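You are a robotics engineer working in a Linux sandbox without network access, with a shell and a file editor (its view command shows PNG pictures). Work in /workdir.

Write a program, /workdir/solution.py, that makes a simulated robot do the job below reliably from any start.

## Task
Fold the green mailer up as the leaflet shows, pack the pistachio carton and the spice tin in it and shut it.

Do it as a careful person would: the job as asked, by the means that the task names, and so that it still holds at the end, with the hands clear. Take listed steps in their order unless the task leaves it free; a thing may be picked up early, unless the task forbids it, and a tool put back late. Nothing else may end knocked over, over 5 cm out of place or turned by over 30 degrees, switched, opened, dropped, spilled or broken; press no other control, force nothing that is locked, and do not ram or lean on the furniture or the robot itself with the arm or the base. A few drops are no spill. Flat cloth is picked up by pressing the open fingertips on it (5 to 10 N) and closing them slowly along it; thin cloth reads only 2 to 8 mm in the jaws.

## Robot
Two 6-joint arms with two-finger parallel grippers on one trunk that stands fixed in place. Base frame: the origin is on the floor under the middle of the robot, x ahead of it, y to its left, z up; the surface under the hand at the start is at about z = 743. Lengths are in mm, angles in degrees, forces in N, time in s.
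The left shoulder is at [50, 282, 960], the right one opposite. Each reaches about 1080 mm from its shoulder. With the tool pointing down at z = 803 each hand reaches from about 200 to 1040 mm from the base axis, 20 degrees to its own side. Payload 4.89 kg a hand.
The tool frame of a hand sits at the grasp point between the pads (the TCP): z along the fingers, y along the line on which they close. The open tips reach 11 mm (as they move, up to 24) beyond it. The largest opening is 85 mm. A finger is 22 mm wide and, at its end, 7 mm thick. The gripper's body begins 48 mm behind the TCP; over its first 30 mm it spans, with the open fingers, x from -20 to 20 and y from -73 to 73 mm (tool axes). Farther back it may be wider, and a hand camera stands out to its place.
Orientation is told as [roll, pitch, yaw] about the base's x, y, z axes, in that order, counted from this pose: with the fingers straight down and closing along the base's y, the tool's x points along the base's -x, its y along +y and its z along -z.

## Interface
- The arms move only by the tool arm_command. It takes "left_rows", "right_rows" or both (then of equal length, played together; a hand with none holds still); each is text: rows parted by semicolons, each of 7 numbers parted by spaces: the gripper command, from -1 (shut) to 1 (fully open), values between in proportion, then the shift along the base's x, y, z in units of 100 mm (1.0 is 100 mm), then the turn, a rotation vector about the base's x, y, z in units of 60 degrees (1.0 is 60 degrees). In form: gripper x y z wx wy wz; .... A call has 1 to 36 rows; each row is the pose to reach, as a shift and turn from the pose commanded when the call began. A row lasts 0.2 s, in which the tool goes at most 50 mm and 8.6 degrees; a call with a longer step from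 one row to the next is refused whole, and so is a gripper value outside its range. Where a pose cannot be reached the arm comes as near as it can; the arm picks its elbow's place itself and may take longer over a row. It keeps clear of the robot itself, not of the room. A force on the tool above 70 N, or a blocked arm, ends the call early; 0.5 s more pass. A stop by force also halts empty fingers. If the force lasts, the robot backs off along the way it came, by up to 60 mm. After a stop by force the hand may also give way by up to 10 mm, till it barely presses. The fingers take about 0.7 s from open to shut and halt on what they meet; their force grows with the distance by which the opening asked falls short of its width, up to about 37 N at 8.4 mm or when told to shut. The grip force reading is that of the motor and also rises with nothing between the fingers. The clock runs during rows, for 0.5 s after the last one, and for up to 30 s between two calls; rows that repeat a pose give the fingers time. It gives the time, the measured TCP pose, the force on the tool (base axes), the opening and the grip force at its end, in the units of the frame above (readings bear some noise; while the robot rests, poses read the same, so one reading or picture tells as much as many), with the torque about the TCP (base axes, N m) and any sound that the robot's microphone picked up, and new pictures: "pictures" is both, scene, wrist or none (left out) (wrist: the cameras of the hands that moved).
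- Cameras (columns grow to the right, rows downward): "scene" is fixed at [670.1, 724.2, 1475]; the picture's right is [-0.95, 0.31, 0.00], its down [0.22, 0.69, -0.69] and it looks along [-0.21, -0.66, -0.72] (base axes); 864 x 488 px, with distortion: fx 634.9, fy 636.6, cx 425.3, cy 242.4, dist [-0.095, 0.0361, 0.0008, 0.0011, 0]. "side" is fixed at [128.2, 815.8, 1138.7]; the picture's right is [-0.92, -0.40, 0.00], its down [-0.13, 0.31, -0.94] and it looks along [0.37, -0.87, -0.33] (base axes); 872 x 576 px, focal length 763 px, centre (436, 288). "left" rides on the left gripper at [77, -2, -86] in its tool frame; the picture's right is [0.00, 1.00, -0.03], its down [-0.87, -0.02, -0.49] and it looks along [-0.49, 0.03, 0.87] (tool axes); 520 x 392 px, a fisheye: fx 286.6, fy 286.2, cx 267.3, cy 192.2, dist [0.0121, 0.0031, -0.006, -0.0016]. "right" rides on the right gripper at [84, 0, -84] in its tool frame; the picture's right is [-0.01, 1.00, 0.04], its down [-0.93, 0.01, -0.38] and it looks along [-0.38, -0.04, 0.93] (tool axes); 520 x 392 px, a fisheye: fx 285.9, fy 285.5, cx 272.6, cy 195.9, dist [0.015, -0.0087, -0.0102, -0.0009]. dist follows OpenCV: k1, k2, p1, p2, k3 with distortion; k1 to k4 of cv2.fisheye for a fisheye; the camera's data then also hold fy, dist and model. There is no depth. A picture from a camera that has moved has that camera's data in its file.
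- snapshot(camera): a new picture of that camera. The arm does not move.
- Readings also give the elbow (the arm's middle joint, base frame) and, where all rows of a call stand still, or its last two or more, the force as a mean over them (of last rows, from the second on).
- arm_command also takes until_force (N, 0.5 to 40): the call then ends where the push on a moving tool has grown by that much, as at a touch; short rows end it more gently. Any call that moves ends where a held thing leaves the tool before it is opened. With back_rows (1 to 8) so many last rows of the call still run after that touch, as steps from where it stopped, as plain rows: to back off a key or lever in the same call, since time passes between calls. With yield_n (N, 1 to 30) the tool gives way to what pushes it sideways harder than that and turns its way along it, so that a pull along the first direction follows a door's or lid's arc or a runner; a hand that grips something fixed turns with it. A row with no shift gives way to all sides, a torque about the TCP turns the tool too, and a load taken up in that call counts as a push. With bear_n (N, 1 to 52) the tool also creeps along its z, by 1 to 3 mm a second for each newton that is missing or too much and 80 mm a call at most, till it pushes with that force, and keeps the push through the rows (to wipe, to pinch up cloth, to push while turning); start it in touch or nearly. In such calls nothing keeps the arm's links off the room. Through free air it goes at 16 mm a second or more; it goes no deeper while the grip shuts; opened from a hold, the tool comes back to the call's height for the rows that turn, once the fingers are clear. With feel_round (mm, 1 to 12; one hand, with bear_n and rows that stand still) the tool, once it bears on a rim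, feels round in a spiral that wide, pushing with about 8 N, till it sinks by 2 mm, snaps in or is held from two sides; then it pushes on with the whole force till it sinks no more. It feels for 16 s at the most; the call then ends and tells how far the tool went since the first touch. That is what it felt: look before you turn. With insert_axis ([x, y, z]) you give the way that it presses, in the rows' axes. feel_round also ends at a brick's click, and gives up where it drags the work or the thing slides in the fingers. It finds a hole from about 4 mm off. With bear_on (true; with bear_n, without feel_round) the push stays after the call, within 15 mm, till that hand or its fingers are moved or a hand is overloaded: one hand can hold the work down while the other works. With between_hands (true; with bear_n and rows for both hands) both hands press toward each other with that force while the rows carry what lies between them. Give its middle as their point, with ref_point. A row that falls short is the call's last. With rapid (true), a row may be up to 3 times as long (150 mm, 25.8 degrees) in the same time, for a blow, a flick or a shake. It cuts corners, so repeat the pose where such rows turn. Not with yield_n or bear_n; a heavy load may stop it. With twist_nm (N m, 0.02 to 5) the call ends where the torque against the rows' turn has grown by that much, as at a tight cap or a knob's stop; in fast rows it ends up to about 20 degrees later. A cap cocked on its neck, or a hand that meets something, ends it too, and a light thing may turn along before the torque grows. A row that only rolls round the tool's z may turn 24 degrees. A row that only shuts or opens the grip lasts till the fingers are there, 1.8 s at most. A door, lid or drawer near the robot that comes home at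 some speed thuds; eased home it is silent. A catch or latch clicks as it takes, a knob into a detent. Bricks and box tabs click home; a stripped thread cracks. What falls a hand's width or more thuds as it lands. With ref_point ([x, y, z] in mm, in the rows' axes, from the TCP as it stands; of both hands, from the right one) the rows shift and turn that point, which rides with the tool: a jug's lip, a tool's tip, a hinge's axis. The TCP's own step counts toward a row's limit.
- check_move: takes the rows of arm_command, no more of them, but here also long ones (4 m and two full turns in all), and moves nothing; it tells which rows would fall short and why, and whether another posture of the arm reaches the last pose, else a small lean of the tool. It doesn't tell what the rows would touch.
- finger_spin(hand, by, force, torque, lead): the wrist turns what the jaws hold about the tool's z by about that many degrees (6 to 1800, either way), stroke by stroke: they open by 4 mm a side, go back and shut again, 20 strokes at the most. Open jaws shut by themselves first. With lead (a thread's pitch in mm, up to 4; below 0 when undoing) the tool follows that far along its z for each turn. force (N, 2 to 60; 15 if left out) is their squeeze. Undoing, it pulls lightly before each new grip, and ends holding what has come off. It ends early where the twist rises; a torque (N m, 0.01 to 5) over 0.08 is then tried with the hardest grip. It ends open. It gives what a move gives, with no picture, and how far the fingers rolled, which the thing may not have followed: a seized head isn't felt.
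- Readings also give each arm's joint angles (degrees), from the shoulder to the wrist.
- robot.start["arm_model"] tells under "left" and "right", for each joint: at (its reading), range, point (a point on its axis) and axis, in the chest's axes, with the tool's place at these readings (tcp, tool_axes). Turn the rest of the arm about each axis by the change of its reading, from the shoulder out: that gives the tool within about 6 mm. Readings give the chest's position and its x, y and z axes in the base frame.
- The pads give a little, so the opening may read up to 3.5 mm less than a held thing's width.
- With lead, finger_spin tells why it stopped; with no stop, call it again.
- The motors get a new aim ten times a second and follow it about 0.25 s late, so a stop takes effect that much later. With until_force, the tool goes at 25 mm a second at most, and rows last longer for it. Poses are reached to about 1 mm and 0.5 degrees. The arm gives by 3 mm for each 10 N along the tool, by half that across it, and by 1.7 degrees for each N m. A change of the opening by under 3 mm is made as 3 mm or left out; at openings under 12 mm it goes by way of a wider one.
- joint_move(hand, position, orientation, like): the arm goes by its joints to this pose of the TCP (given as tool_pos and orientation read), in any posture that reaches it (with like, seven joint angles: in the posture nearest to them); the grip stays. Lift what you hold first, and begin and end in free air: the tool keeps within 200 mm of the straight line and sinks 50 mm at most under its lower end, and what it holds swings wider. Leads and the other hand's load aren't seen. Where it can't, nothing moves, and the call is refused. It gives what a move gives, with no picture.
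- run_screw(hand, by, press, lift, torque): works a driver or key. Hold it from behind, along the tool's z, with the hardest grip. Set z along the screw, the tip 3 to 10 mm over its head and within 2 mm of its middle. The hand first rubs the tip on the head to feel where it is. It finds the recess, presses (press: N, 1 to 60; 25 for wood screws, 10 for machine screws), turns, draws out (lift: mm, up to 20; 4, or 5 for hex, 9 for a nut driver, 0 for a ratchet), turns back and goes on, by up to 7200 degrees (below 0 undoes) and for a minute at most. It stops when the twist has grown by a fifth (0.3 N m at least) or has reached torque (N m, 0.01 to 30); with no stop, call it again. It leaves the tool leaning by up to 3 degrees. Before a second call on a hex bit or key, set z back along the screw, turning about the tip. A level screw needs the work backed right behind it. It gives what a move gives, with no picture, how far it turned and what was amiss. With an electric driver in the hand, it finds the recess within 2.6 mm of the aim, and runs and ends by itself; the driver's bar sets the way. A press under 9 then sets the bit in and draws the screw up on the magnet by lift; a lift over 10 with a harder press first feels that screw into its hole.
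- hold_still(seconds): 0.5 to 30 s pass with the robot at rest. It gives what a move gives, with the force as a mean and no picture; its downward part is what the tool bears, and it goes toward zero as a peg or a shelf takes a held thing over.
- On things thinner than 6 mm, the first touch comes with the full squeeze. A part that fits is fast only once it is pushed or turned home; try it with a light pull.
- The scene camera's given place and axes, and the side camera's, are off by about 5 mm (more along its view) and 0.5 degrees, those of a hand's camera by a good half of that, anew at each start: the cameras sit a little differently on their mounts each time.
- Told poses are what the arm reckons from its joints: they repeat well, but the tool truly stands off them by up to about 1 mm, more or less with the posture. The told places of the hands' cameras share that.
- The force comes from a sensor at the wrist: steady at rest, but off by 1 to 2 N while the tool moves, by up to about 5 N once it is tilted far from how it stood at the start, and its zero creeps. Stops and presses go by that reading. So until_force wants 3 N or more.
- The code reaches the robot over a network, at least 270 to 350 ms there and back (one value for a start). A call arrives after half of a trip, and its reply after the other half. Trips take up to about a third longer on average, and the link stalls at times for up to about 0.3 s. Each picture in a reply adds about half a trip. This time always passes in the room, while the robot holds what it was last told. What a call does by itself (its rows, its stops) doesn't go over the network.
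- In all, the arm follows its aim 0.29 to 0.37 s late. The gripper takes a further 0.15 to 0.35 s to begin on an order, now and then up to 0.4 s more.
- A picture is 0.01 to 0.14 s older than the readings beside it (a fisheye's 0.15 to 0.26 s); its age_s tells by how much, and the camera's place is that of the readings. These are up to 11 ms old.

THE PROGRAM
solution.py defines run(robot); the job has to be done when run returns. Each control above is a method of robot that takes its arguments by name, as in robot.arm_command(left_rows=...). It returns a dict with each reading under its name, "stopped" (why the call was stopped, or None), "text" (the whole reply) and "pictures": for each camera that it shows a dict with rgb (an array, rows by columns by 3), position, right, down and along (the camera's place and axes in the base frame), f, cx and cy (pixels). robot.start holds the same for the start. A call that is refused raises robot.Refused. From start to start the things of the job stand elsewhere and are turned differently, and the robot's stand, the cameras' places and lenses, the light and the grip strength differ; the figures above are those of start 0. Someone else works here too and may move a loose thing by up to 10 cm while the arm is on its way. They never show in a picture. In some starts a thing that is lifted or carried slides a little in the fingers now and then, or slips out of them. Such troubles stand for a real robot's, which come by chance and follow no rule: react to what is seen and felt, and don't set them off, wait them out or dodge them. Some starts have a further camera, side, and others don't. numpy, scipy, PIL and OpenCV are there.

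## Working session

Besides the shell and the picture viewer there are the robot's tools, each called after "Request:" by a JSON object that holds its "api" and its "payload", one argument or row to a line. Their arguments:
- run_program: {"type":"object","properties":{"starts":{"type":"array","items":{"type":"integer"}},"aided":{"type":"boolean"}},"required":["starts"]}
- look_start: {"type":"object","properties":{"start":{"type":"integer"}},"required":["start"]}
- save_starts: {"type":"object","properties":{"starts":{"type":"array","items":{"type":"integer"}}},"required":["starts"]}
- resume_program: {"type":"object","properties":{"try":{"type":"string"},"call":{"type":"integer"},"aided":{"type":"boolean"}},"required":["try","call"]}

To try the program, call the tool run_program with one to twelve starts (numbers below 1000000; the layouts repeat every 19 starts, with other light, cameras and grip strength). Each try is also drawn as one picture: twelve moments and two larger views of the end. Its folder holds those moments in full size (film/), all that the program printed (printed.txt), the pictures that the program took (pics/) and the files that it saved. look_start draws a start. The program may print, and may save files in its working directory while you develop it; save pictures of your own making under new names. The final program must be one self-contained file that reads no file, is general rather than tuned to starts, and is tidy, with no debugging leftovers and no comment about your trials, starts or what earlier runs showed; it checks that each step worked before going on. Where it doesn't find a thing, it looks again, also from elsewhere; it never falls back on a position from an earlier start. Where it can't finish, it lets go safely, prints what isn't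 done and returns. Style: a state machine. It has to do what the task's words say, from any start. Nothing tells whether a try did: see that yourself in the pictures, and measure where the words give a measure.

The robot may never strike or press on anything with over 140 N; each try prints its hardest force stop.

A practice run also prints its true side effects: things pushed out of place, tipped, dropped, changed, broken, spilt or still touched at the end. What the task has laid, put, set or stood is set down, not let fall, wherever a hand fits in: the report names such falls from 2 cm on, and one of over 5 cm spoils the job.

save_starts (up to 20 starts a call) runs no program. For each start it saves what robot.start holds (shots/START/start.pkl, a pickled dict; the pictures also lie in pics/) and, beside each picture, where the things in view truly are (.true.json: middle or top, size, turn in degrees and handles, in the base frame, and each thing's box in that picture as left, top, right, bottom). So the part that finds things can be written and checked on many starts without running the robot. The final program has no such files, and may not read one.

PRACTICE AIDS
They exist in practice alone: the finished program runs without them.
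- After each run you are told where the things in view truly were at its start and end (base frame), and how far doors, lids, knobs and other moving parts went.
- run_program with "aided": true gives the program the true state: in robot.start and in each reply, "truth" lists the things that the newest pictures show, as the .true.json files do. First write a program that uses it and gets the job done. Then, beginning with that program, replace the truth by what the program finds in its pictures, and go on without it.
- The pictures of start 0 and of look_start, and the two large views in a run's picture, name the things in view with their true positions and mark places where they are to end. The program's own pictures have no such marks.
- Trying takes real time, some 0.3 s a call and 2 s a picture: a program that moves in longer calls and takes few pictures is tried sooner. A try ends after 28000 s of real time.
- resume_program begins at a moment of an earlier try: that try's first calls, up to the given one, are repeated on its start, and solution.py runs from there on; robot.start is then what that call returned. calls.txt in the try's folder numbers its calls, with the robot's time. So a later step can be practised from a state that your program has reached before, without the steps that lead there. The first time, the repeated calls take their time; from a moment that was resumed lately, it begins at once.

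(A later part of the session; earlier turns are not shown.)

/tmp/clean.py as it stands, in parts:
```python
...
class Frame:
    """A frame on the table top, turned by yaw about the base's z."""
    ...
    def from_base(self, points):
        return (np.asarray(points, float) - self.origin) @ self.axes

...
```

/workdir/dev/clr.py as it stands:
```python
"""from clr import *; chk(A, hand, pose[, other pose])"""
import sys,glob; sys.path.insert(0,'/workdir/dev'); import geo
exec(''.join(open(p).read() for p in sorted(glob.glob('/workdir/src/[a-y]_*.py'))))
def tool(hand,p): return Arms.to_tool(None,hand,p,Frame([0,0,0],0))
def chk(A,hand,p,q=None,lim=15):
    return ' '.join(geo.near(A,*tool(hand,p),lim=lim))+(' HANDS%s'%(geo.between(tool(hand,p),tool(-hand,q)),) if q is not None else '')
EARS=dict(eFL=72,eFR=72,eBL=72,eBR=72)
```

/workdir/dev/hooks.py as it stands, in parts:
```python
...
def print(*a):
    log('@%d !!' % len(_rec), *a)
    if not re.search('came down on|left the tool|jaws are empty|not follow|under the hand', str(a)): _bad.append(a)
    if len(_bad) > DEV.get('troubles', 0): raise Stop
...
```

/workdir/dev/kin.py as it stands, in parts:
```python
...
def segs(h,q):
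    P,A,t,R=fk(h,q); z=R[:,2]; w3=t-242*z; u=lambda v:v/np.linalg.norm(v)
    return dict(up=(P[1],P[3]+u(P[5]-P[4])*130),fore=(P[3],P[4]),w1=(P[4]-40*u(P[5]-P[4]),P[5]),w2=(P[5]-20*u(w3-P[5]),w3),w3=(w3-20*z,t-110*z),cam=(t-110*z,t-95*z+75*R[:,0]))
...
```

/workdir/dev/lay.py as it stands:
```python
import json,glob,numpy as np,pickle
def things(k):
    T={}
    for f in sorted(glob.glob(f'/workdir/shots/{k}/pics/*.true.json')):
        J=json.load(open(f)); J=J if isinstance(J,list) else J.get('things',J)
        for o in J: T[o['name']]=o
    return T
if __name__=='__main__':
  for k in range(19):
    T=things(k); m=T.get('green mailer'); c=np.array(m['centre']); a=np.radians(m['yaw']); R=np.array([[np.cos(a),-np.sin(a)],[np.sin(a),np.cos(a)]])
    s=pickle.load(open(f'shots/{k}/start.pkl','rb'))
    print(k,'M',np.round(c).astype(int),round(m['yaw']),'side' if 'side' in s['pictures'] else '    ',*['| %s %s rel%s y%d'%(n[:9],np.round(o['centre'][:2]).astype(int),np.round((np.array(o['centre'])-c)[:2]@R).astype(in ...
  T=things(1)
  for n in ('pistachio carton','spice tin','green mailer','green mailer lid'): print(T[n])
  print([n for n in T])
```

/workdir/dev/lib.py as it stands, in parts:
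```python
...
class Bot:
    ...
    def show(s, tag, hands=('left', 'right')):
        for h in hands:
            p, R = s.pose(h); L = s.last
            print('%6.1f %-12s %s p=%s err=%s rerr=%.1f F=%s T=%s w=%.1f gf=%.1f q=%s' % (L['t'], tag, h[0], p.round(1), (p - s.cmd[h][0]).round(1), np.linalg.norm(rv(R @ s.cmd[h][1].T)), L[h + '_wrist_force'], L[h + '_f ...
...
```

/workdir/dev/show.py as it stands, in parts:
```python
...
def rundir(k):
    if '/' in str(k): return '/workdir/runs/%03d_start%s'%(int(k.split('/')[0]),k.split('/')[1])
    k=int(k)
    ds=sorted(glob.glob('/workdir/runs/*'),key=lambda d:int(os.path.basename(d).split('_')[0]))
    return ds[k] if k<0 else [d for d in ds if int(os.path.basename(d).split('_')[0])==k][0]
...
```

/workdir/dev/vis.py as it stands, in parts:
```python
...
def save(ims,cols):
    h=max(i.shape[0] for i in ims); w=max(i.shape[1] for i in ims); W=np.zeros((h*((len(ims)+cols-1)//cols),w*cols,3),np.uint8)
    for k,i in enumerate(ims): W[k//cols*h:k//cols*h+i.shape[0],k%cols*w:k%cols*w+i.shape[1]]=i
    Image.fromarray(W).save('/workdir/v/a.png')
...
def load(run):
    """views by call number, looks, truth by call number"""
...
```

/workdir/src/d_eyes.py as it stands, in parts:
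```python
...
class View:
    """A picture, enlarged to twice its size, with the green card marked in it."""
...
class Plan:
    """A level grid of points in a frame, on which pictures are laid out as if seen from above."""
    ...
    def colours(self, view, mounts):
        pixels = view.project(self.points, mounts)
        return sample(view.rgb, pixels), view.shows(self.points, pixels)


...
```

View /workdir/runs/049_start4/film.png

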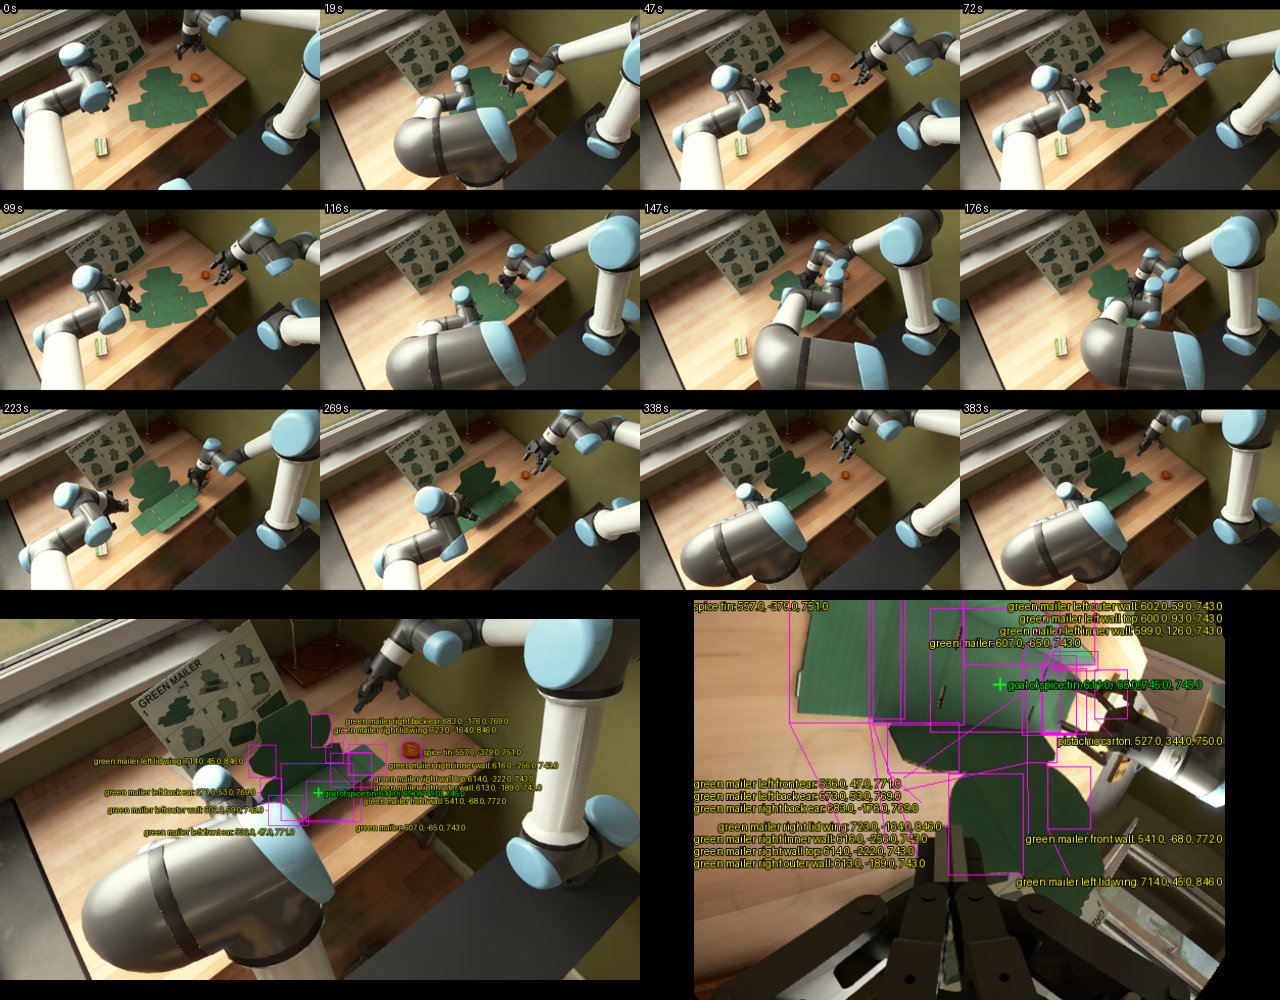

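```bash
cd /workdir; python3 - <<'EOF'
import json,glob,numpy as np,collections
C=collections.Counter()
for s in range(19):
    T={}
    for k in (s,s+19,s+38):
      for f in glob.glob('shots/%d/pics/*.true.json'%k):
        j=json.load(open(f)); j=j if isinstance(j,list) else j.get('things',j)
        for o in j: T.setdefault(o['name'],o)
    C.update(n for n in T if not n.startswith('green mailer '))
    m=T['green mailer']; out='%2d mailer %s %4.0f'%(s,np.round(m['centre'][:2]),m['yaw'])
    for n,o in T.items():
        if not n.startswith('green') and n not in('spice tin','pistachio carton') and 'centre' in o: out+=' | %s %s %.0f'%(n[:12],np.round(o['centre'][:2]),o.get('yaw',0))
    print(out)
print(C)
EOF
```

```text
 0 mailer [509.   5.]  -52
 1 mailer [484.  28.]  -85 | mailer leafl [883. 101.] -78
 2 mailer [521. 106.]  -39
 3 mailer [470. -15.]  -61 | mailer leafl [ 858. -174.] -104
 4 mailer [524. -68.] -113
 5 mailer [651. -68.]  -60
 6 mailer [641.  20.]  -67
 7 mailer [ 551. -234.]  -67
 8 mailer [722. -55.]  -12 | mailer leafl [1025.  221.] -66
 9 mailer [445. -56.]  -73 | mailer leafl [841. -86.] -83 | press base [ 959. -474.] -88
10 mailer [568. 137.]  -97
11 mailer [662. -16.] -126
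12 mailer [ 529. -172.] -106
13 mailer [459. -42.]  -68
14 mailer [ 419. -257.]  -55
15 mailer [ 570. -206.]  -52
16 mailer [ 526. -151.] -119
17 mailer [ 474. -129.] -111
18 mailer [ 559. -179.]  -49
Counter({'green mailer': 19, 'pistachio carton': 19, 'spice tin': 19, 'mailer leaflet': 4, 'press base': 1})
```

```bash
cd /workdir && cat dev/vis.py; cat dev/relook.py | head -30; ls dev; ls runs/049_start4/pics | head; python3 - <<'EOF'
import pickle
s=pickle.load(open('/workdir/shots/4/start.pkl','rb')); print(s['arm_model']['right']); print([k for k in s])
EOF
```

```text
import sys,pickle,time,glob,json
sys.path.insert(0,'/workdir/dev')
exec(''.join(open(f).read() for f in sorted(glob.glob('/workdir/src/[a-y]_*.py'))))
exec(open('/workdir/dev/hooks.py').read().replace("open('log.txt', 'w')","sys.stdout"))
import lay
from PIL import Image
def toolof(s,n): return (np.array(s[n+'_tool_pos']),Rotation.from_euler('xyz',s[n+'_orientation'],degrees=True).as_matrix()@DOWN) if n in('left','right') else None
def tframe(T):
    class S: now={k.replace('green mailer ',''):v for k,v in T.items()}
    return true_frame(S)
def overlay(e,v,scale=.5):
    im=np.clip(v.rgb,0,255).astype(np.uint8).copy()
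    if hasattr(v,'debug'):
        for p,er,w in zip(*v.debug): cv2.circle(im,tuple(np.round(p).astype(int)),2,(0,0,255) if w>0 else (255,0,0),-1)
    return cv2.resize(im,None,fx=scale,fy=scale,interpolation=cv2.INTER_AREA)
def save(ims,cols):
    h=max(i.shape[0] for i in ims); w=max(i.shape[1] for i in ims); W=np.zeros((h*((len(ims)+cols-1)//cols),w*cols,3),np.uint8)
    for k,i in enumerate(ims): W[k//cols*h:k//cols*h+i.shape[0],k%cols*w:k%cols*w+i.shape[1]]=i
    Image.fromarray(W).save('/workdir/v/a.png')
import cam, show
def load(run):
    """views by call number, looks, truth by call number"""
    d=show.rundir(run); rec=pickle.load(open(d+'/rec.pkl','rb')); looks=pickle.load(open(d+'/looks.pkl','rb'))
    snaps=[r for r in rec if r['call']=='snapshot']; files=sorted(glob.glob(d+'/pics/*.png'))[-len(snaps):]; V={}; TT={}; T={}; last=None
    for r in rec:
        T=T|r['truth']; TT[r['n']]=T
        if r['call']=='check_move': continue
        if r['call']!='snapshot': last=r['rep']; continue
        f=files.pop(0); assert r['cam'] in f
        V[r['n']]=(r['cam'],f,toolof(last,r['cam']) if last else None)
    return V,looks,TT
def mkview(t): return View(t[0],cam.load(t[1]),t[2])
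def eyes_at(looks,n):
    l=([l for l in looks if l['n']<=n] or looks[:1])[-1]; e=Eyes(); e.shape.update(l['shape']); e.mounts.update(l['mounts']); return e
print=builtins.print
"""relook.py RUN.. : redo calibration and every look offline, in sequence"""
import sys,os; sys.path.insert(0,'/workdir/dev')
from vis import *
import geo
exec(os.environ.get('PATCH',''))
def angles(T):
    A={k:T[n]['now'] for n,k in SHORT.items() if n in T}; Ry=geo.rot(geo.Z,T['green mailer']['yaw'])
    for k,full,src,sg in (('F','front wall','front ear',-1),('B','back wall','back ear',1),('Lid','lid','lid wing',1)):
        v=[Ry.T@np.array(T[sd+src]['axis'])*q*sg for sd,q in (('left ',1),('right ',-1)) if sd+src in T]
        if v and full not in T and (k!='Lid' or 'B' in A): v=np.mean(v,0); A[k]=(np.degrees(np.arctan2(v[2],v[1]*sg))+90)%360-90-(A.get('B',0) if k=='Lid' else 0)
    return A
def replay(run):
    V,looks,TT=load(run); rec=pickle.load(open(show.rundir(run)+'/rec.pkl','rb')); n=looks[0]['n']
    e=eyes_at(looks,n); e.mounts.clear(); vs=[mkview(V[k]) for k in V if k<=n][-9:]; m=e.calibrate(vs,.05); yield n,e,m,vs,rec[n-2]['truth']|rec[n-1]['truth']
    for l in looks[1:]:
        if any(r['tag'].startswith('slide') for r in rec[n:l['n']]): e.shape.update(x=l['work'][0][0],y=l['work'][0][1],yaw=l['work'][1])
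        if run[:2]=='43' and l['n']>140 and run!='43/5': break
        n=l['n']; ex=dict(l['expected']); e.shape.update(ex)
        for s in('left','right'):
            if l['shape'][s+' top']>70 and s+' top' not in e.fixed:
                e.fix(dict.fromkeys([s+' '+k for k in('outer','top','inner','front ear','back ear')],90)|dict(front=87)|(dict(back=88) if s=='right' else {}))
        vs=[mkview(V[k]) for k in (n,n-1)]; m=e.follow(vs,ex,16); yield n,e,m,vs,rec[n-2]['truth']|rec[n-1]['truth']
if __name__=='__main__':
  E={}
  for run in sys.argv[1:]:
    out=[]
    for n,e,m,vs,T in replay(run):
        t=tframe(T); er=np.r_[t.from_base(frame_of(e.shape).origin)[:2],e.shape['yaw']-t.yaw]; A=angles(T); s=e.shape
        st='shut' if s['lid']>60 else 'box' if s['right top']>70 else 'half' if s['left top']>70 else 'raised' if s['left outer']>15 else 'walls' if s['back']>40 else 'flat'; E.setdefault(st,[]).append([*er,m])
        bad=' '.join('%s=%.0f(%.0f)'%(k,s[q],A[k]) for q,k in MINE.items() if k in A and k[0] not in 'eit' and abs(A[k]-s[q])>5)
boxed.py
cam.py
clr.py
drift.py
ear.py
ed.py
geo.py
hooks.py
itemeval.py
itemset.py
kin.py
kscan.py
lay.py
lays.pkl
lays.py
lib.py
lint.py
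logs.sh
main.py
mont.py
nominal.py
ov.py
prylog.py
relook.py
res.py
room.py
scan.py
show.py
t1.py
t2.py
tab.py
tucklog.py
vis.py
000_left.json
000_left.png
000_right.json
000_right.png
000_scene.json
000_scene.png
000_side.json
000_side.png
003_left.json
003_left.png
{'at': [5.24, 12.36, 0.0, 100.21, 112.63, 89.87, 5.47], 'range': [[-170.0, 170.0], [-95.0, 112.0], [0.0, 0.0], [2.0, 164.0], [-66.0, 273.0], [-170.0, 170.0], [-175.0, 175.0]], 'point': [[60.0, -420.0, 0.0], [47.4, -282.6, 0.0], [47.4, -282.6, 0.0], [150.0, -404.7, 415.1], [510.4, -371.7, 264.7], [498.8, -245.2, 264.7], [598.5, -235.8, 164.7]], 'axis': [[0.0, 0.0, 1.0], [-0.0913, 0.9958, 0.0], [0.0, 0.0, 0.0], [-0.0913, 0.9958, 0.0], [0.0913, -0.9958, 0.0], [-0.9958, -0.0913, -0.0009], [0.0007, 0.0024, -1.0]], 'slides': [False, False, False, False, False, False, False], 'tcp': [598.6, -235.5, 22.7], 'tool_axes': [[-1.0, 0.004, -0.0007], [0.004, 1.0, 0.0024], [0.0007, 0.0024, -1.0]]}
['stopped', 'text', 't', 'left_tool_pos', 'left_orientation', 'left_wrist_force', 'left_ft_torque', 'left_grip_width', 'left_gripper_force', 'left_joint angles', 'left_elbow', 'right_tool_pos', 'right_orientation', 'right_wrist_force', 'right_ft_torque', 'right_grip_width', 'right_gripper_force', 'right_joint angles', 'right_elbow', 'chest position', 'chest axes', 'pictures', 'arm_model']
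```

```bash
cd /workdir && cat dev/kin.py dev/room.py dev/lays.py | cut -c1-220 | head -70; python3 -c "
import pickle;L=pickle.load(open('/workdir/dev/lays.pkl','rb'));print(type(L), L[0] if 0 in L else L[:1])" | cut -c1-600
```

```text
"""offline arm model: fk, ik, capsule distances"""
import sys,pickle; sys.path.insert(0,'/workdir/dev')
from clr import *
AM=pickle.load(open('/workdir/shots/0/start.pkl','rb'))['arm_model']; CH=np.array([0,0,960.])
def fk(h,q):
    m=AM[NAME[h]]; R=np.eye(3); t=CH.copy(); P=[]; A=[]; ax=np.array(m['axis']); Q=Rotation.from_rotvec(ax*np.radians(np.array(q)-m['at'])[:,None]).as_matrix()
    for p,a,r in zip(np.array(m['point']),ax,Q): P.append(R@p+t); A.append(R@a); t=R@(p-r@p)+t; R=R@r
    return np.array(P),np.array(A),R@m['tcp']+t,R@np.array(m['tool_axes']).T
def ik(h,p,R,q):
    q=np.array(q,float)
    for _ in range(40):
        P,A,t,Q=fk(h,q); e=np.r_[p-t,200*Rotation.from_matrix(R@Q.T).as_rotvec()]
        if np.abs(e).max()<.5: break
        J=np.vstack([np.cross(A,t-P).T,200*A.T]); d=J.T@np.linalg.solve(J@J.T+100*np.eye(6),e); q+=np.degrees(d)*min(1,.3/np.abs(d).max())
    return q,np.abs(e).max()
def segs(h,q):
    P,A,t,R=fk(h,q); z=R[:,2]; w3=t-242*z; u=lambda v:v/np.linalg.norm(v)
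    return dict(up=(P[1],P[3]+u(P[5]-P[4])*130),fore=(P[3],P[4]),w1=(P[4]-40*u(P[5]-P[4]),P[5]),w2=(P[5]-20*u(w3-P[5]),w3),w3=(w3-20*z,t-110*z),cam=(t-110*z,t-95*z+75*R[:,0]))
S=np.linspace(0,1,14)[:,None]
def gap(a,b):
    return min((round(np.linalg.norm((s[0]+S*(s[1]-s[0]))[:,None]-(r[0]+S*(r[1]-r[0])),axis=2).min()),n,m) for n,s in a.items() for m,r in b.items())
def own(h,q):
    s=segs(h,q); b=np.array([60,-420*h,960.])
    return gap({k:s[k] for k in('w1','w2','w3','cam')},{'up':s['up'],'base':(b-[0,0,300],b)}),gap({k:s[k] for k in('w3','cam')},{'fore':s['fore']})
if __name__=='__main__':
    import show
    for k,ns in (('43/8',[107,108]),('43/14',[157,158]),('43/2',[138])):
        rec=pickle.load(open(show.rundir(k)+'/rec.pkl','rb'))
        for n in ns:
            q={h:rec[n-1]['rep'][NAME[h]+'_joint angles'] for h in NAME}; print(k,n,gap(segs(-1,q[-1]),segs(1,q[1])),own(-1,q[-1]),own(1,q[1]),np.round(q[-1]),np.round(q[1]))
    for k in ('42','43/5','43/9','43/0'):
        rec=[r for r in pickle.load(open(show.rundir(k)+'/rec.pkl','rb')) if 'left_joint angles' in r['rep']]
        print(k,sorted((gap(segs(-1,r['rep']['left_joint angles']),segs(1,r['rep']['right_joint angles'])),r['tag'][:12]) for r in rec)[:3])
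import sys,pickle,json; sys.path.insert(0,'dev'); import cam,numpy as np,cv2
from PIL import Image
ims=[]
for k in [int(a) for a in sys.argv[2].split(',')]:
    p=cam.load(f'shots/{k}/pics/000_{sys.argv[1]}.png'); T=json.load(open(f'shots/{k}/pics/000_scene.true.json'))
    T=T if isinstance(T,list) else T.get('things',T)
    m=[o for o in T if o['name']=='green mailer']
    z=m[0]['foot_top_z'][0] if m else 740
    im=cam.ortho(p,[0,0,z],-90,(-500,900),(0,1200),3.6)
    f=lambda x,y:(int((-y+500)/3.6),int((1200-x)/3.6))
    for y in range(-800,501,200): cv2.line(im,f(0,y),f(1200,y),(0,0,255),1); cv2.putText(im,str(y),f(20,y),0,.35,(0,255,255))
    for x in range(0,1201,200): cv2.line(im,f(x,500),f(x,-900),(0,0,255),1); cv2.putText(im,str(x),f(x,490),0,.35,(0,255,255))
    cv2.putText(im,str(k),(5,18),0,.6,(255,255,0),2); ims.append(im)
while len(ims)%4: ims.append(ims[0]*0)
Image.fromarray(np.vstack([np.hstack(ims[i:i+4]) for i in range(0,len(ims),4)])).save('v/a.png')
import sys; sys.path.insert(0,'/workdir/dev')
from vis import *
out={}
for k in range(19):
    s=pickle.load(open('/workdir/shots/%d/start.pkl'%k,'rb')); T={}
    for f in glob.glob('/workdir/shots/%d/pics/*.true.json'%k):
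        j=json.load(open(f)); j=j if isinstance(j,list) else j.get('things',j.get('truth'))
        T.update({o['name']:o for o in j})
    vs=[View(n,s['pictures'][n],toolof(s,n)) for n in ('left','right','scene')]
    e=Eyes(); t=tframe(T); e.shape.update(x=t.origin[0],y=t.origin[1],z=t.origin[2],yaw=t.yaw); ed=e.find_table_edge(vs)
    P={n[:7]:ed.from_base(o['centre'])[:2].round().astype(int).tolist() for n,o in T.items() if 'green mailer ' not in n}
    out[k]=(ed.origin.tolist(),ed.yaw,P,t.yaw); print(k,ed.moved(y=152).origin[:2].round(),ed.yaw,'rel %.0f'%(t.yaw-ed.yaw),' '.join('%s%s'%(n[:3],tuple(v)) for n,v in sorted(P.items())))
pickle.dump(out,open('/workdir/dev/lays.pkl','wb'))
<class 'dict'> ([330.9443666516309, 1.8862792351730304, 742.7], -89.0, {'green m': [0, 178], 'pistach': [-331, 145], 'spice t': [308, 143]}, -51.68545568194563)
```

```bash
cd /workdir && cat > dev/room2.py <<'EOF'
import sys; sys.path.insert(0,'/workdir/dev')
from vis import *
L=pickle.load(open('/workdir/dev/lays.pkl','rb')); ims=[]
for k in range(19):
    s=pickle.load(open('/workdir/shots/%d/start.pkl'%k,'rb')); fr=Frame(*L[k][:2]); pl=Plan(fr,(250,750),(-60,440),2.5)
    v=View('scene',s['pictures']['scene']); rgb,sh=pl.colours(v,{}); im=np.ascontiguousarray((np.clip(rgb,0,255)/255)[::-1]**.7*255*sh[::-1,:,None]).astype(np.uint8)
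    for x in range(300,701,100): c=int((x-250)/2.5); cv2.line(im,(c,0),(c,12),(0,255,255),1); cv2.line(im,(c,150),(c,200),(0,255,255),1); cv2.putText(im,str(x),(c-10,24),0,.33,(0,255,255))
    cv2.putText(im,str(k),(3,190),0,.6,(255,255,0),2); ims.append(im); print(k,np.round(L[k][0][:2]),L[k][1],L[k][2])
save(ims,7)
EOF
python3 dev/room2.py
```

```text
0 [331.   2.] -89.0 {'green m': [0, 178], 'pistach': [-331, 145], 'spice t': [308, 143]}
1 [293.  -9.] -79.0 {'green m': [0, 194], 'pistach': [-341, 248], 'spice t': [300, 196], 'mailer ': [4, 600]}
2 [290.  69.] -81.0 {'green m': [0, 234], 'pistach': [-363, 183], 'spice t': [292, 156]}
3 [288.  -9.] -92.0 {'green m': [0, 182], 'pistach': [-270, 198], 'spice t': [367, 153]}
4 [370. -76.] -87.0 {'green m': [0, 154], 'pistach': [-411, 179], 'spice t': [250, 197]}
5 [ 472. -100.] -80.0 {'green m': [0, 182], 'pistach': [-400, 179], 'spice t': [244, 156]}
6 [514. -60.] -58.0 {'green m': [0, 150], 'pistach': [-269, 92], 'spice t': [349, 184]}
7 [ 360. -201.] -100.0 {'green m': [0, 194], 'pistach': [-417, 215], 'spice t': [198, 212]}
8 [ 549. -159.] -59.0 {'green m': [0, 202], 'pistach': [-337, 210], 'spice t': [207, 193]}
9 [259. -66.] -87.0 {'green m': [0, 186], 'pistach': [-267, 175], 'spice t': [265, 138], 'mailer ': [50, 580], 'press b': [444, 678]}
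10 [415.  97.] -75.0 {'green m': [0, 158], 'pistach': [-374, 184], 'spice t': [282, 214]}
11 [430.  20.] -99.0 {'green m': [0, 234], 'pistach': [-248, 230], 'spice t': [333, 191]}
12 [ 386. -141.] -102.0 {'green m': [0, 146], 'pistach': [-340, 129], 'spice t': [303, 200]}
13 [325. -37.] -92.0 {'green m': [0, 134], 'pistach': [-298, 222], 'spice t': [387, 161]}
14 [ 256. -225.] -101.0 {'green m': [0, 166], 'pistach': [-322, 199], 'spice t': [247, 175]}
15 [ 397. -188.] -96.0 {'green m': [0, 174], 'pistach': [-351, 160], 'spice t': [256, 123]}
16 [ 319. -118.] -99.0 {'green m': [0, 210], 'pistach': [-308, 171], 'spice t': [290, 210]}
17 [ 326. -108.] -98.0 {'green m': [0, 150], 'pistach': [-315, 200], 'spice t': [296, 174]}
18 [ 397. -182.] -89.0 {'green m': [0, 162], 'pistach': [-366, 204], 'spice t': [211, 157]}
```

View /workdir/v/a.png

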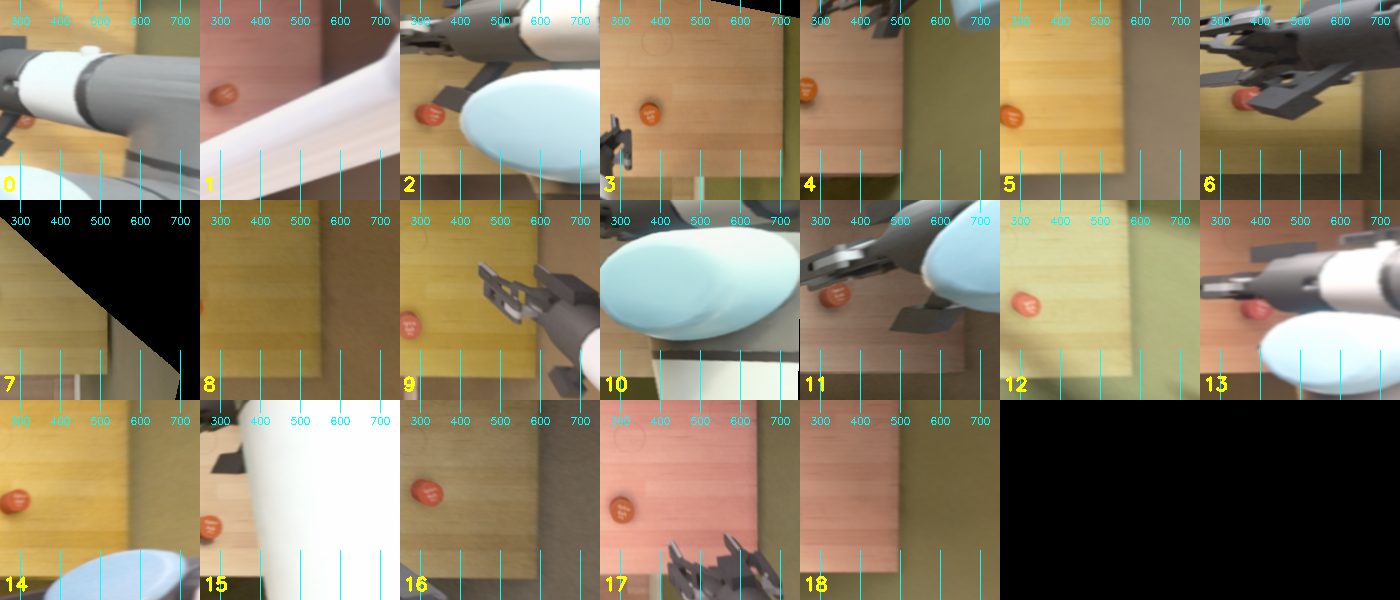

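```bash
cd /workdir && cat > dev/wallgap.py <<'EOF'
import sys; sys.path.insert(0,'/workdir/dev')
from kin import *
import show,re
L=pickle.load(open('/workdir/dev/lays.pkl','rb'))
W={0:570,1:552,2:570,3:708,4:508,5:558,6:655,7:520,8:552,9:590,10:570,11:658,12:578,13:690,14:570,15:540,16:595,17:643,18:495}
for k in sys.argv[1:]:
    lay=int(k.split('/')[1])%19; fr=Frame(*L[lay][:2]); out={}
    for r in pickle.load(open(show.rundir(k)+'/rec.pkl','rb')):
        q=r['rep'].get('right_joint angles')
        if not q: continue
        s=segs(1,q); m=max((fr.from_base(p)[0],n+str(i)) for n,ps in s.items() for i,p in enumerate(ps) if n!='up' and (n,i)!=('fore',0))
        el=fr.from_base(s['fore'][0])[0]; t=r['tag'].split('<')[0][:14]
        out[t]=min(out.get(t,(999,)),(round(W[lay]-m[0]),m[1])); out['elbow']=min(out.get('elbow',(999,)),(round(W[lay]-el),t))
        for x in re.findall(r'the \w+ \w+ (?:\w+ )?leant on[^\n]{0,30}',r['rep']['text'])[:1]: print('   ',r['n'],t,round(W[lay]-m[0]),m[1],round(W[lay]-el),x)
    print(k,W[lay],' '.join('%s:%d(%s)'%(t,*v) for t,v in sorted(out.items(),key=lambda a:a[1])[:6]))
EOF
python3 dev/wallgap.py 49/{4,18,5,2,9,1} 48/{4,7,15,10,6} 47/8
```

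```text
    149 fold_ears 11 w10 134 the right forearm leant on something, up to 47 N
    150 park 80 w10 189 the right forearm leant on something, up to 6 N
    159 fold_ears 11 w10 134 the right forearm leant on something, up to 35 N
    160 park 79 w10 189 the right forearm leant on something, up to 17 N
    169 fold_ears 11 w10 134 the right forearm leant on something, up to 21 N
    170 park 80 w10 189 the right forearm leant on something, up to 14 N
    179 fold_ears 11 w10 135 the right forearm leant on something, up to 22 N
49/4 508 fold_ears:11(w10) settle:69(w10) fetch:69(w10) park:77(w10) hold:80(w10) hold_side_pane:80(w10)
49/18 495 set_down:36(w10) fold_ears:48(w10) park:73(w10) bend_side:73(w10) settle:74(w10) pick_up:85(w10)
49/5 558 fold_ears:107(w10) park:124(w10) settle:124(w10) bend_side:125(w10) pick_up:129(w10) fetch:131(w10)
49/2 570 fold_ears:72(w10) bend_side:100(w10) park:101(w10) settle:101(w10) elbow:110(park) fetch:111(w10)
49/9 590 fold_ears:120(w10) bend_side:139(w10) park:144(w10) settle:144(w10) fetch:152(w10) pick_up:152(w10)
49/1 552 park:120(w10) settle:120(w10) elbow:202(park) slide:210(w10) hold:210(w10) crease_back_wa:216(w10)
48/4 508 park:91(w10) settle:91(w10) fetch:92(w10) elbow:175(fetch) feel_height:214(w10)
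48/7 520 fold_ears:68(w10) set_down:77(w10) bend_side:89(w10) park:98(w10) settle:98(w10) hold:102(w10)
48/15 540 set_down:63(w10) pick_up:75(w10) fetch:83(w10) settle:84(w10) fold_ears:93(w10) bend_side:110(w10)
48/10 570 fold_ears:81(w10) bend_side:105(w10) park:110(w10) settle:110(w10) shut_lid:117(w10) roll_side:118(w10)
48/6 655 fold_ears:224(w10) settle:272(w10) fetch:272(w10) park:273(w10) pick_up:274(w10) bend_side:275(w10)
47/8 552 set_down:91(w10) fold_ears:136(w10) pick_up:183(w10) park:184(w10) settle:186(w10) fetch:187(w10)
```

```bash
cd /workdir && python3 dev/prylog.py 49/{1,2,4,5,9,16,17,18} 48/{3,6,7,10,11,13,15} | grep -E "crease_back" | sed 's/crease_back_//' | cut -c1-220; for r in 049_start{2,4,5,9,16,17,18} 048_start{3,6,7,10,11,13,15}; do grep "crease walls" runs/$r/log.txt | sed 's/.*tip/tip/' | tr '\n' ';'; done
```

```text
40 L : [0° 8.3 F-0,0] [0° 0.4 F2,8] [0° 0.5 F6,4] [0° 0.5 F7,4] [0° 0.6 F10,4] [4° 0.5 F7,-1] [9° 1.5 F6,-0] [16° 1.5 F8,0] [26° -0.5 F6,1] [35° 1.7 F5,0] [4° 126.4 F-0,-0] [4° 56.7 F0,1]
81 L : [34° -39.4 F-0,1] [31° -40.8 F3,9] [30° -36.3 F6,4] [31° -34.9 F6,4] [34° -35.7 F6,4] [35° -36.4 F6,3] [35° -34.8 F6,4] [36° -35.8 F8,3] [39° -34.7 F2,0] [40° -32.6 F0,-0] [43° -24.7 F0,-0] [48° -17.4 F1,-0] [31° 
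106 L : [31° -33.3 F-1,0] [31° -41.4 F5,8] [30° -35.8 F5,4] [31° -35.3 F5,4] [33° -36.9 F6,4] [35° -34.9 F6,4] [35° -35.0 F5,4] [36° -36.1 F8,5] [40° -36.1 F2,0] [40° -32.7 F2,0] [43° -26.1 F1,-0] [49° -16.8 F1,-1] [31° 
132 L : [31° -33.0 F-0,1] [31° -41.1 F3,7] [31° -37.2 F3,1] [34° -35.2 F6,4] [36° -35.5 F5,2] [37° -35.8 F9,4] [40° -36.9 F2,-0] [40° -31.3 F0,-1] [43° -24.8 F-0,0] [49° -16.1 F1,-0] [31° 47.1 F0,-0]
42 L : [0° 8.2 F0,0] [0° 0.0 F3,9] [0° -0.1 F2,4] [0° -0.1 F6,4] [0° 0.0 F9,5] [4° -0.2 F6,-0] [9° 0.3 F8,-0] [16° 0.2 F8,-0] [26° 0.1 F8,0] [36° -0.4 F7,2] [58° -1.1 F7,6] [18° 15.4 F-0,-0]
70 L : [0° 7.6 F-0,-0] [0° -0.6 F3,6] [0° -0.5 F4,3] [0° -0.5 F7,3] [0° -0.5 F9,4] [4° -0.7 F7,-1] [9° -0.0 F7,-1] [16° 0.2 F7,-1] [25° 0.5 F7,0] [35° 0.3 F7,1] [57° -0.6 F5,3] [18° 15.4 F-0,-0]
76 L : [0° 6.9 F0,-0] [0° 0.0 F4,7] [0° 0.2 F5,4] [0° -0.1 F7,4] [0° -0.1 F9,6] [4° -1.3 F6,-1] [9° 0.1 F8,-0] [16° -0.9 F8,-0] [25° -0.0 F7,0] [35° -0.3 F7,2] [57° -0.9 F6,4] [18° 15.6 F0,-0]
97 L : [0° 8.3 F-1,1] [0° -0.5 F1,6] [0° -0.3 F3,4] [0° -0.3 F6,4] [0° -0.2 F8,5] [4° -0.8 F6,-0] [9° 0.3 F6,0] [16° 0.2 F7,0] [25° 0.6 F6,1] [35° 0.1 F6,2] [57° -0.6 F6,5] [18° 15.5 F0,1]
87 L : [0° 8.0 F-0,1] [0° 0.2 F3,8] [0° 0.2 F4,4] [0° 0.2 F8,5] [4° 0.5 F6,0] [9° 1.1 F6,0] [16° 1.3 F6,0] [25° 1.9 F7,1] [35° 0.9 F6,2] [57° 0.4 F4,4] [18° 16.2 F-0,0]
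58 L : [0° 7.9 F0,0] [0° 0.2 F2,6] [0° 0.1 F3,1] [0° 0.1 F7,2] [0° -0.0 F9,2] [4° 0.2 F7,-0] [9° 0.9 F7,0] [16° 0.9 F7,0] [26° 0.6 F7,1] [36° 0.5 F6,3] [58° 0.2 F4,4] [18° 17.0 F-0,0]
74 L : [0° 8.4 F0,0] [0° 0.4 F3,6] [0° 0.3 F3,3] [0° 0.2 F8,4] [4° 0.6 F6,-0] [9° 1.1 F6,-0] [16° 1.4 F6,0] [25° 1.5 F7,0] [35° 0.6 F7,1] [57° 0.3 F5,2] [17° 19.4 F-0,-0]
72 L : [0° 7.4 F-0,-0] [0° 0.2 F3,8] [0° 0.1 F5,3] [0° 0.3 F8,4] [4° 0.4 F5,-0] [9° 1.4 F6,-0] [16° 1.2 F7,-0] [26° -0.3 F7,0] [35° 1.0 F6,2] [57° 0.8 F5,4] [18° 16.8 F-1,-0]
65 R : [0° 7.6 F-0,-0] [0° -0.2 F3,6] [0° -0.1 F4,3] [0° -0.2 F7,4] [4° 0.3 F5,-0] [9° 0.5 F6,-0] [16° 0.2 F7,0] [25° 1.1 F7,1] [35° 0.3 F7,2] [58° -0.2 F5,4] [18° 16.1 F-1,0]
69 L : [0° 8.1 F-0,0] [0° 0.0 F2,7] [0° 0.1 F3,4] [0° 0.1 F8,5] [4° -0.2 F5,-1] [9° 0.3 F6,-0] [16° 0.4 F8,-0] [26° -0.3 F9,1] [36° 0.8 F7,2] [58° -0.3 F6,4] [19° 13.3 F-0,0]
42 L : [0° 7.7 F0,0] [0° -0.0 F3,7] [0° -0.0 F3,3] [0° -0.0 F7,3] [0° 0.1 F8,4] [4° 0.3 F6,-0] [9° 0.9 F6,0] [16° 0.4 F8,0] [26° 0.7 F7,1] [36° -0.3 F6,1] [57° 1.0 F6,5] [18° 16.1 F-0,0]
65 L : [0° 7.9 F-0,0] [0° 0.1 F3,7] [0° -0.1 F4,2] [0° 0.1 F8,4] [4° 0.1 F5,-0] [9° 0.5 F6,-0] [16° 0.5 F7,0] [26° -1.4 F7,1] [35° 0.7 F5,2] [57° -0.3 F5,3] [17° 19.3 F-0,1]
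40 L : [0° 7.7 F0,1] [0° 0.4 F4,8] [0° 0.5 F4,3] [0° 0.5 F8,4] [0° 0.6 F10,4] [4° 0.1 F7,-0] [9° 1.3 F6,1] [16° 1.1 F7,0] [26° 1.4 F7,1] [36° 0.5 F5,2] [58° -0.1 F6,4] [18° 16.9 F-0,0]
82 L : [0° 7.6 F1,1] [0° 0.5 F5,8] [0° 0.9 F5,2] [0° 0.9 F8,3] [0° 0.7 F10,3] [4° 0.2 F7,-0] [9° 1.5 F7,-1] [16° 0.4 F9,-0] [26° 0.7 F8,1] [36° 0.9 F8,2] [58° 0.2 F6,3] [18° 16.8 F1,0]
tip=1? F=19(29!) B=17? Lid=1? eFR=4(-0!);tip=0? F=19(27!) B=18? Lid=0?;tip=1? F=24(28!) B=18? Lid=0?;tip=1? F=21(27!) B=17? Lid=-0?;tip=1? F=20(28!) B=17? Lid=-0?;tip=1? F=21(27!) B=17? Lid=0?;tip=16? F=26 B=0(17!) Lid=0?;tip=0? F=24(28!) B=17? Lid=1?;tip=17? F=25(28!) B=0(17!) Lid=0?;tip=1? F=21(27!) B=19? Lid=-1?;tip=1? F=21(26!) B=17? Lid=1?;tip=1? F=18(28!) B=16? Lid=1? eFR=3(0!);tip=1? F=22(28!) B=17? Lid=0?;tip=1? F=18(28!) B=18? Lid=-0?;
```

```bash
cd /workdir && python3 dev/prylog.py 49/{2,4,5,9,16,17,18} 48/{3,6,7,10,11,13,15} | grep -E "crease_(fr|si)" | python3 -c "
import sys,re
for l in sys.stdin:
    p=re.findall(r'\[[^]]*\]',l); print(l.split()[1],l.split()[2][7:9],''.join(p[-3:-1]),end=' | ')
"; echo; grep -E "raise|tuck" runs/049_start5/log.txt | cut -c1-220; ALL=1 python3 dev/show.py 49/5 283:312 | cut -c1-250
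```

```text
L fr [27° -1.0 F11,0][60° -4.1 F8,5] | L si [31° -0.6 F11,4][71° -1.2 F4,5] | R si [31° -0.3 F9,3][70° -1.3 F4,4] | L fr [26° -1.5 F11,0][57° -1.9 F11,9] | L fr [27° -1.1 F10,-0][60° -3.8 F8,5] | L si [31° -1.3 F12,4][70° -12.0 F3,1] | R si [32° -0.5 F12,4][73° -3.1 F4,2] | L fr [26° -1.4 F11,1][57° -1.8 F11,9] | L si [32° -1.1 F10,4][70° -1.8 F4,4] | R si [31° 0.1 F10,3][71° -0.5 F4,4] | L fr [27° -0.0 F10,1][59° -0.6 F9,8] | L si [31° -0.1 F11,4][70° -0.9 F3,4] | R si [31° -1.0 F11,4][71° -1.5 F4,3] | L fr [26° -0.7 F11,1][58° -1.1 F9,8] | L si [31° -0.4 F11,4][71° -1.2 F5,5] | R si [31° -0.7 F10,2][71° -0.9 F4,4] | L fr [26° -0.3 F10,0][58° -0.6 F9,6] | L si [31° -0.2 F11,4][71° -0.7 F3,4] | R si [32° -0.6 F8,3][70° -1.1 F4,4] | L fr [27° -0.7 F12,0][60° -3.9 F7,5] | L si [31° -0.3 F10,3][70° -1.0 F4,5] | R si [31° -0.6 F9,2][70° -3.1 F2,1] | R fr [26° -1.0 F11,0][59° -1.4 F10,9] | L si [32° -1.6 F8,3][70° -9.4 F3,1] | R si [32° -0.7 F8,2][72° -6.7 F2,0] | L fr [26° -0.7 F12,-0][57° -1.1 F11,9] | L si [30° -0.6 F10,3][69° -1.2 F5,5] | R si [32° -0.7 F9,3][71° -1.0 F3,4] | L fr [26° 0.2 F10,-0][56° -0.6 F10,7] | L si [31° -0.7 F12,4][70° -1.2 F4,5] | R si [30° -0.5 F10,4][71° -1.0 F4,6] | L fr [27° -1.0 F11,0][60° -4.1 F8,5] | L si [32° -0.8 F12,4][71° -1.3 F4,4] | R si [31° -0.1 F9,3][70° -2.6 F2,1] | L fr [27° -0.7 F14,2][59° -3.2 F9,7] | L si [31° -0.3 F9,2][70° -0.7 F3,3] | R si [31° -0.9 F11,4][70° -1.4 F4,5] | L fr [27° 0.2 F10,-0][59° -0.1 F10,7] | L si [31° 0.1 F11,4][71° -0.6 F4,7] | R si [33° -1.0 F12,4][72° -1.6 F4,4] | 
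@227 raise left side m0.99 err -0.7 0.9 0.3 y-0.0 B=63? eFL=79(73!) oL=38 iL=20 eFR=80(74!) eBR=70(73!)
@248 raise right side m0.99 err -0.7 0.8 0.3 y-0.1 B=62? eFL=78(73!) eFR=81(74!) eBR=69(73!) oR=38 iR=26
@282 tuck left side m1.00 err 0.5 0.3 0.3 y0.0 B=85? iL=90(87!) eFR=81(76!) oR=28
@310 !! tuck right side: stopped in row 9 (left hand): the force on the tool passed its limit at 79 N (the readings are from after the stop); the commanded pose is now the measured one
@316 tuck right side m0.37 err 30.0 -1.6 0.3 y3.0 B=83? Lid=3(-1!) T=5(1!) iL=90(87!) WR=-5(-0!) oR=93? tR=38(46!) iR=61(51!)
@320 tuck right side m0.96 err 0.5 -0.4 0.3 y-0.3 B=86? iL=90(87!) oR=58? tR=35(46!) iR=59(51!)
@329 !! tuck right side: the side wall does not stand
@335 tuck right side m0.96 err 0.4 0.1 0.3 y-0.4 B=86? iL=90(87!) eFR=81(85!) oR=53 tR=54(46!) iR=98(51!)
@372 !! tuck right side: the tabs did not click home
@378 tuck right side m0.99 err 0.5 0.2 0.3 y-0.2 B=87? iL=90(87!) eFR=81(86!) oR=53 tR=38(46!) iR=60(51!)
@415 !! tuck right side: the tabs did not click home
283 hold_floor<tuck_side L(-25,-4,15 g0 F-2,0,0 ) F=86 B=86 eFL=90 eFR=76 eBL=90 oL=90 tL=93 iL=87 oR=27 iR=28 eBR=77 M(0,0,0,0)
284 hold<hold_floor L(-25,-3,6 g0 F-8,-5,20 pad-/floor:-0) 
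285  L(-25,-3,6 g0 F-9,-6,27 pad-/floor:-0) 
286 push_ears_in<tuck_side R(118,-5,56 g24 F1,-1,1 ) 
287  R(110,-4,51 g24 F1,-1,-1 pad+/eFR:0 pad-/eBR:-1) eFR=80 eBR=78
288  R(118,-19,121 g24 F1,0,0 ) eFR=79
289 roll_side<tuck_side R(216,-4,125 g0 F1,-1,0 ) 
290 bend_side<roll_side R(204,-4,65 g0 F3,-1,1 ) 
291  R(166,-4,77 g0 F2,0,0 pad-/iR:0) eFR=82 oR=39 tR=4 iR=35
292  R(63,-3,93 g0 F3,0,1 pad-/iR:0) eFR=90 oR=90 tR=10 iR=50
293  R(57,-4,62 g0 F1,-1,3 pad+/iR:-0) HANDS(17, 'conn', 'conn') tR=13 iR=96 eBR=90
294  R(167,-4,86 g0 F1,-1,0 ) eFR=84 oR=47 tR=2 iR=49
295 stand_side<tuck_side R(147,-16,59 g0 F2,-1,0 pad+/iR:1) oR=50 eBR=84
296  R(99,-16,74 g0 F4,-1,1 pad+/iR:0) eFR=90 oR=90 tR=4 iR=53
297  R(97,-16,72 g0 F4,0,5 pad+/iR:0) tR=6 iR=69 eBR=90
298 crease_rim<tuck_side R(94,-15,71 g0 F5,-3,10 pad+/tR:-0 pad+/iR:-0) tR=14 iR=84
299  R(93,-15,70 g0 F6,-5,16 pad+/tR:-1 pad+/iR:-1) tR=16 M(0,1,0,0)
300  R(93,-15,70 g0 F6,-6,20 pad+/tR:-1 pad+/iR:-1) tR=18
301  R(91,-15,68 g0 F2,-4,19 pad+/tR:-1 pad+/iR:-1) tR=40 iR=74
302  R(90,-15,64 g0 F2,-3,13 pad+/oR:1 pad+/tR:-1 pad+/iR:-1) oR=88 tR=85 iR=50
303 tuck_inner_wall<tuck_side R(86,-15,68 g0 F6,-1,12 pad+/oR:-0 pad+/tR:-0 pad+/iR:0) oR=90 tR=63
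304  R(86,-15,69 g0 F9,-3,23 pad+/oR:-1 pad+/tR:-1 pad+/iR:1) 
305 lift<tuck_inner_wall L(-24,-3,100 g0 F-2,0,-1 ) 
306 tuck_inner_wall<tuck_side L(36,-8,74 g0 F-3,1,0 plate+/iR:-2) eFR=86 oR=59 tR=56 iR=57 eBR=86 M(-47,10,-5,0)
307  L(36,-8,70 g0 F-3,1,1 plate+/iR:-1) tR=50 iR=68 stopped in row 5 (left hand): the force on the tool changed by as much as w
308  L(35,-9,73 g0 F-3,0,0 plate+/iR:-1) iR=64
309  R(86,-17,63 g0 F2,0,1 ) 
310  L(37,-8,70 g0 F-4,0,4 plate+/iR:-1) F=88 tR=46 iR=72 M(-45,11,-6,0) stopped in row 9 (left hand): the force on the tool passed its limit at 79 
311 park<let_go L(-184,-60,253 g85 F-2,0,0 ) R(185,-60,255 g85 F2,-1,0 ) iR=51 M(-47,12,-6,0)
312 settle<park 
```

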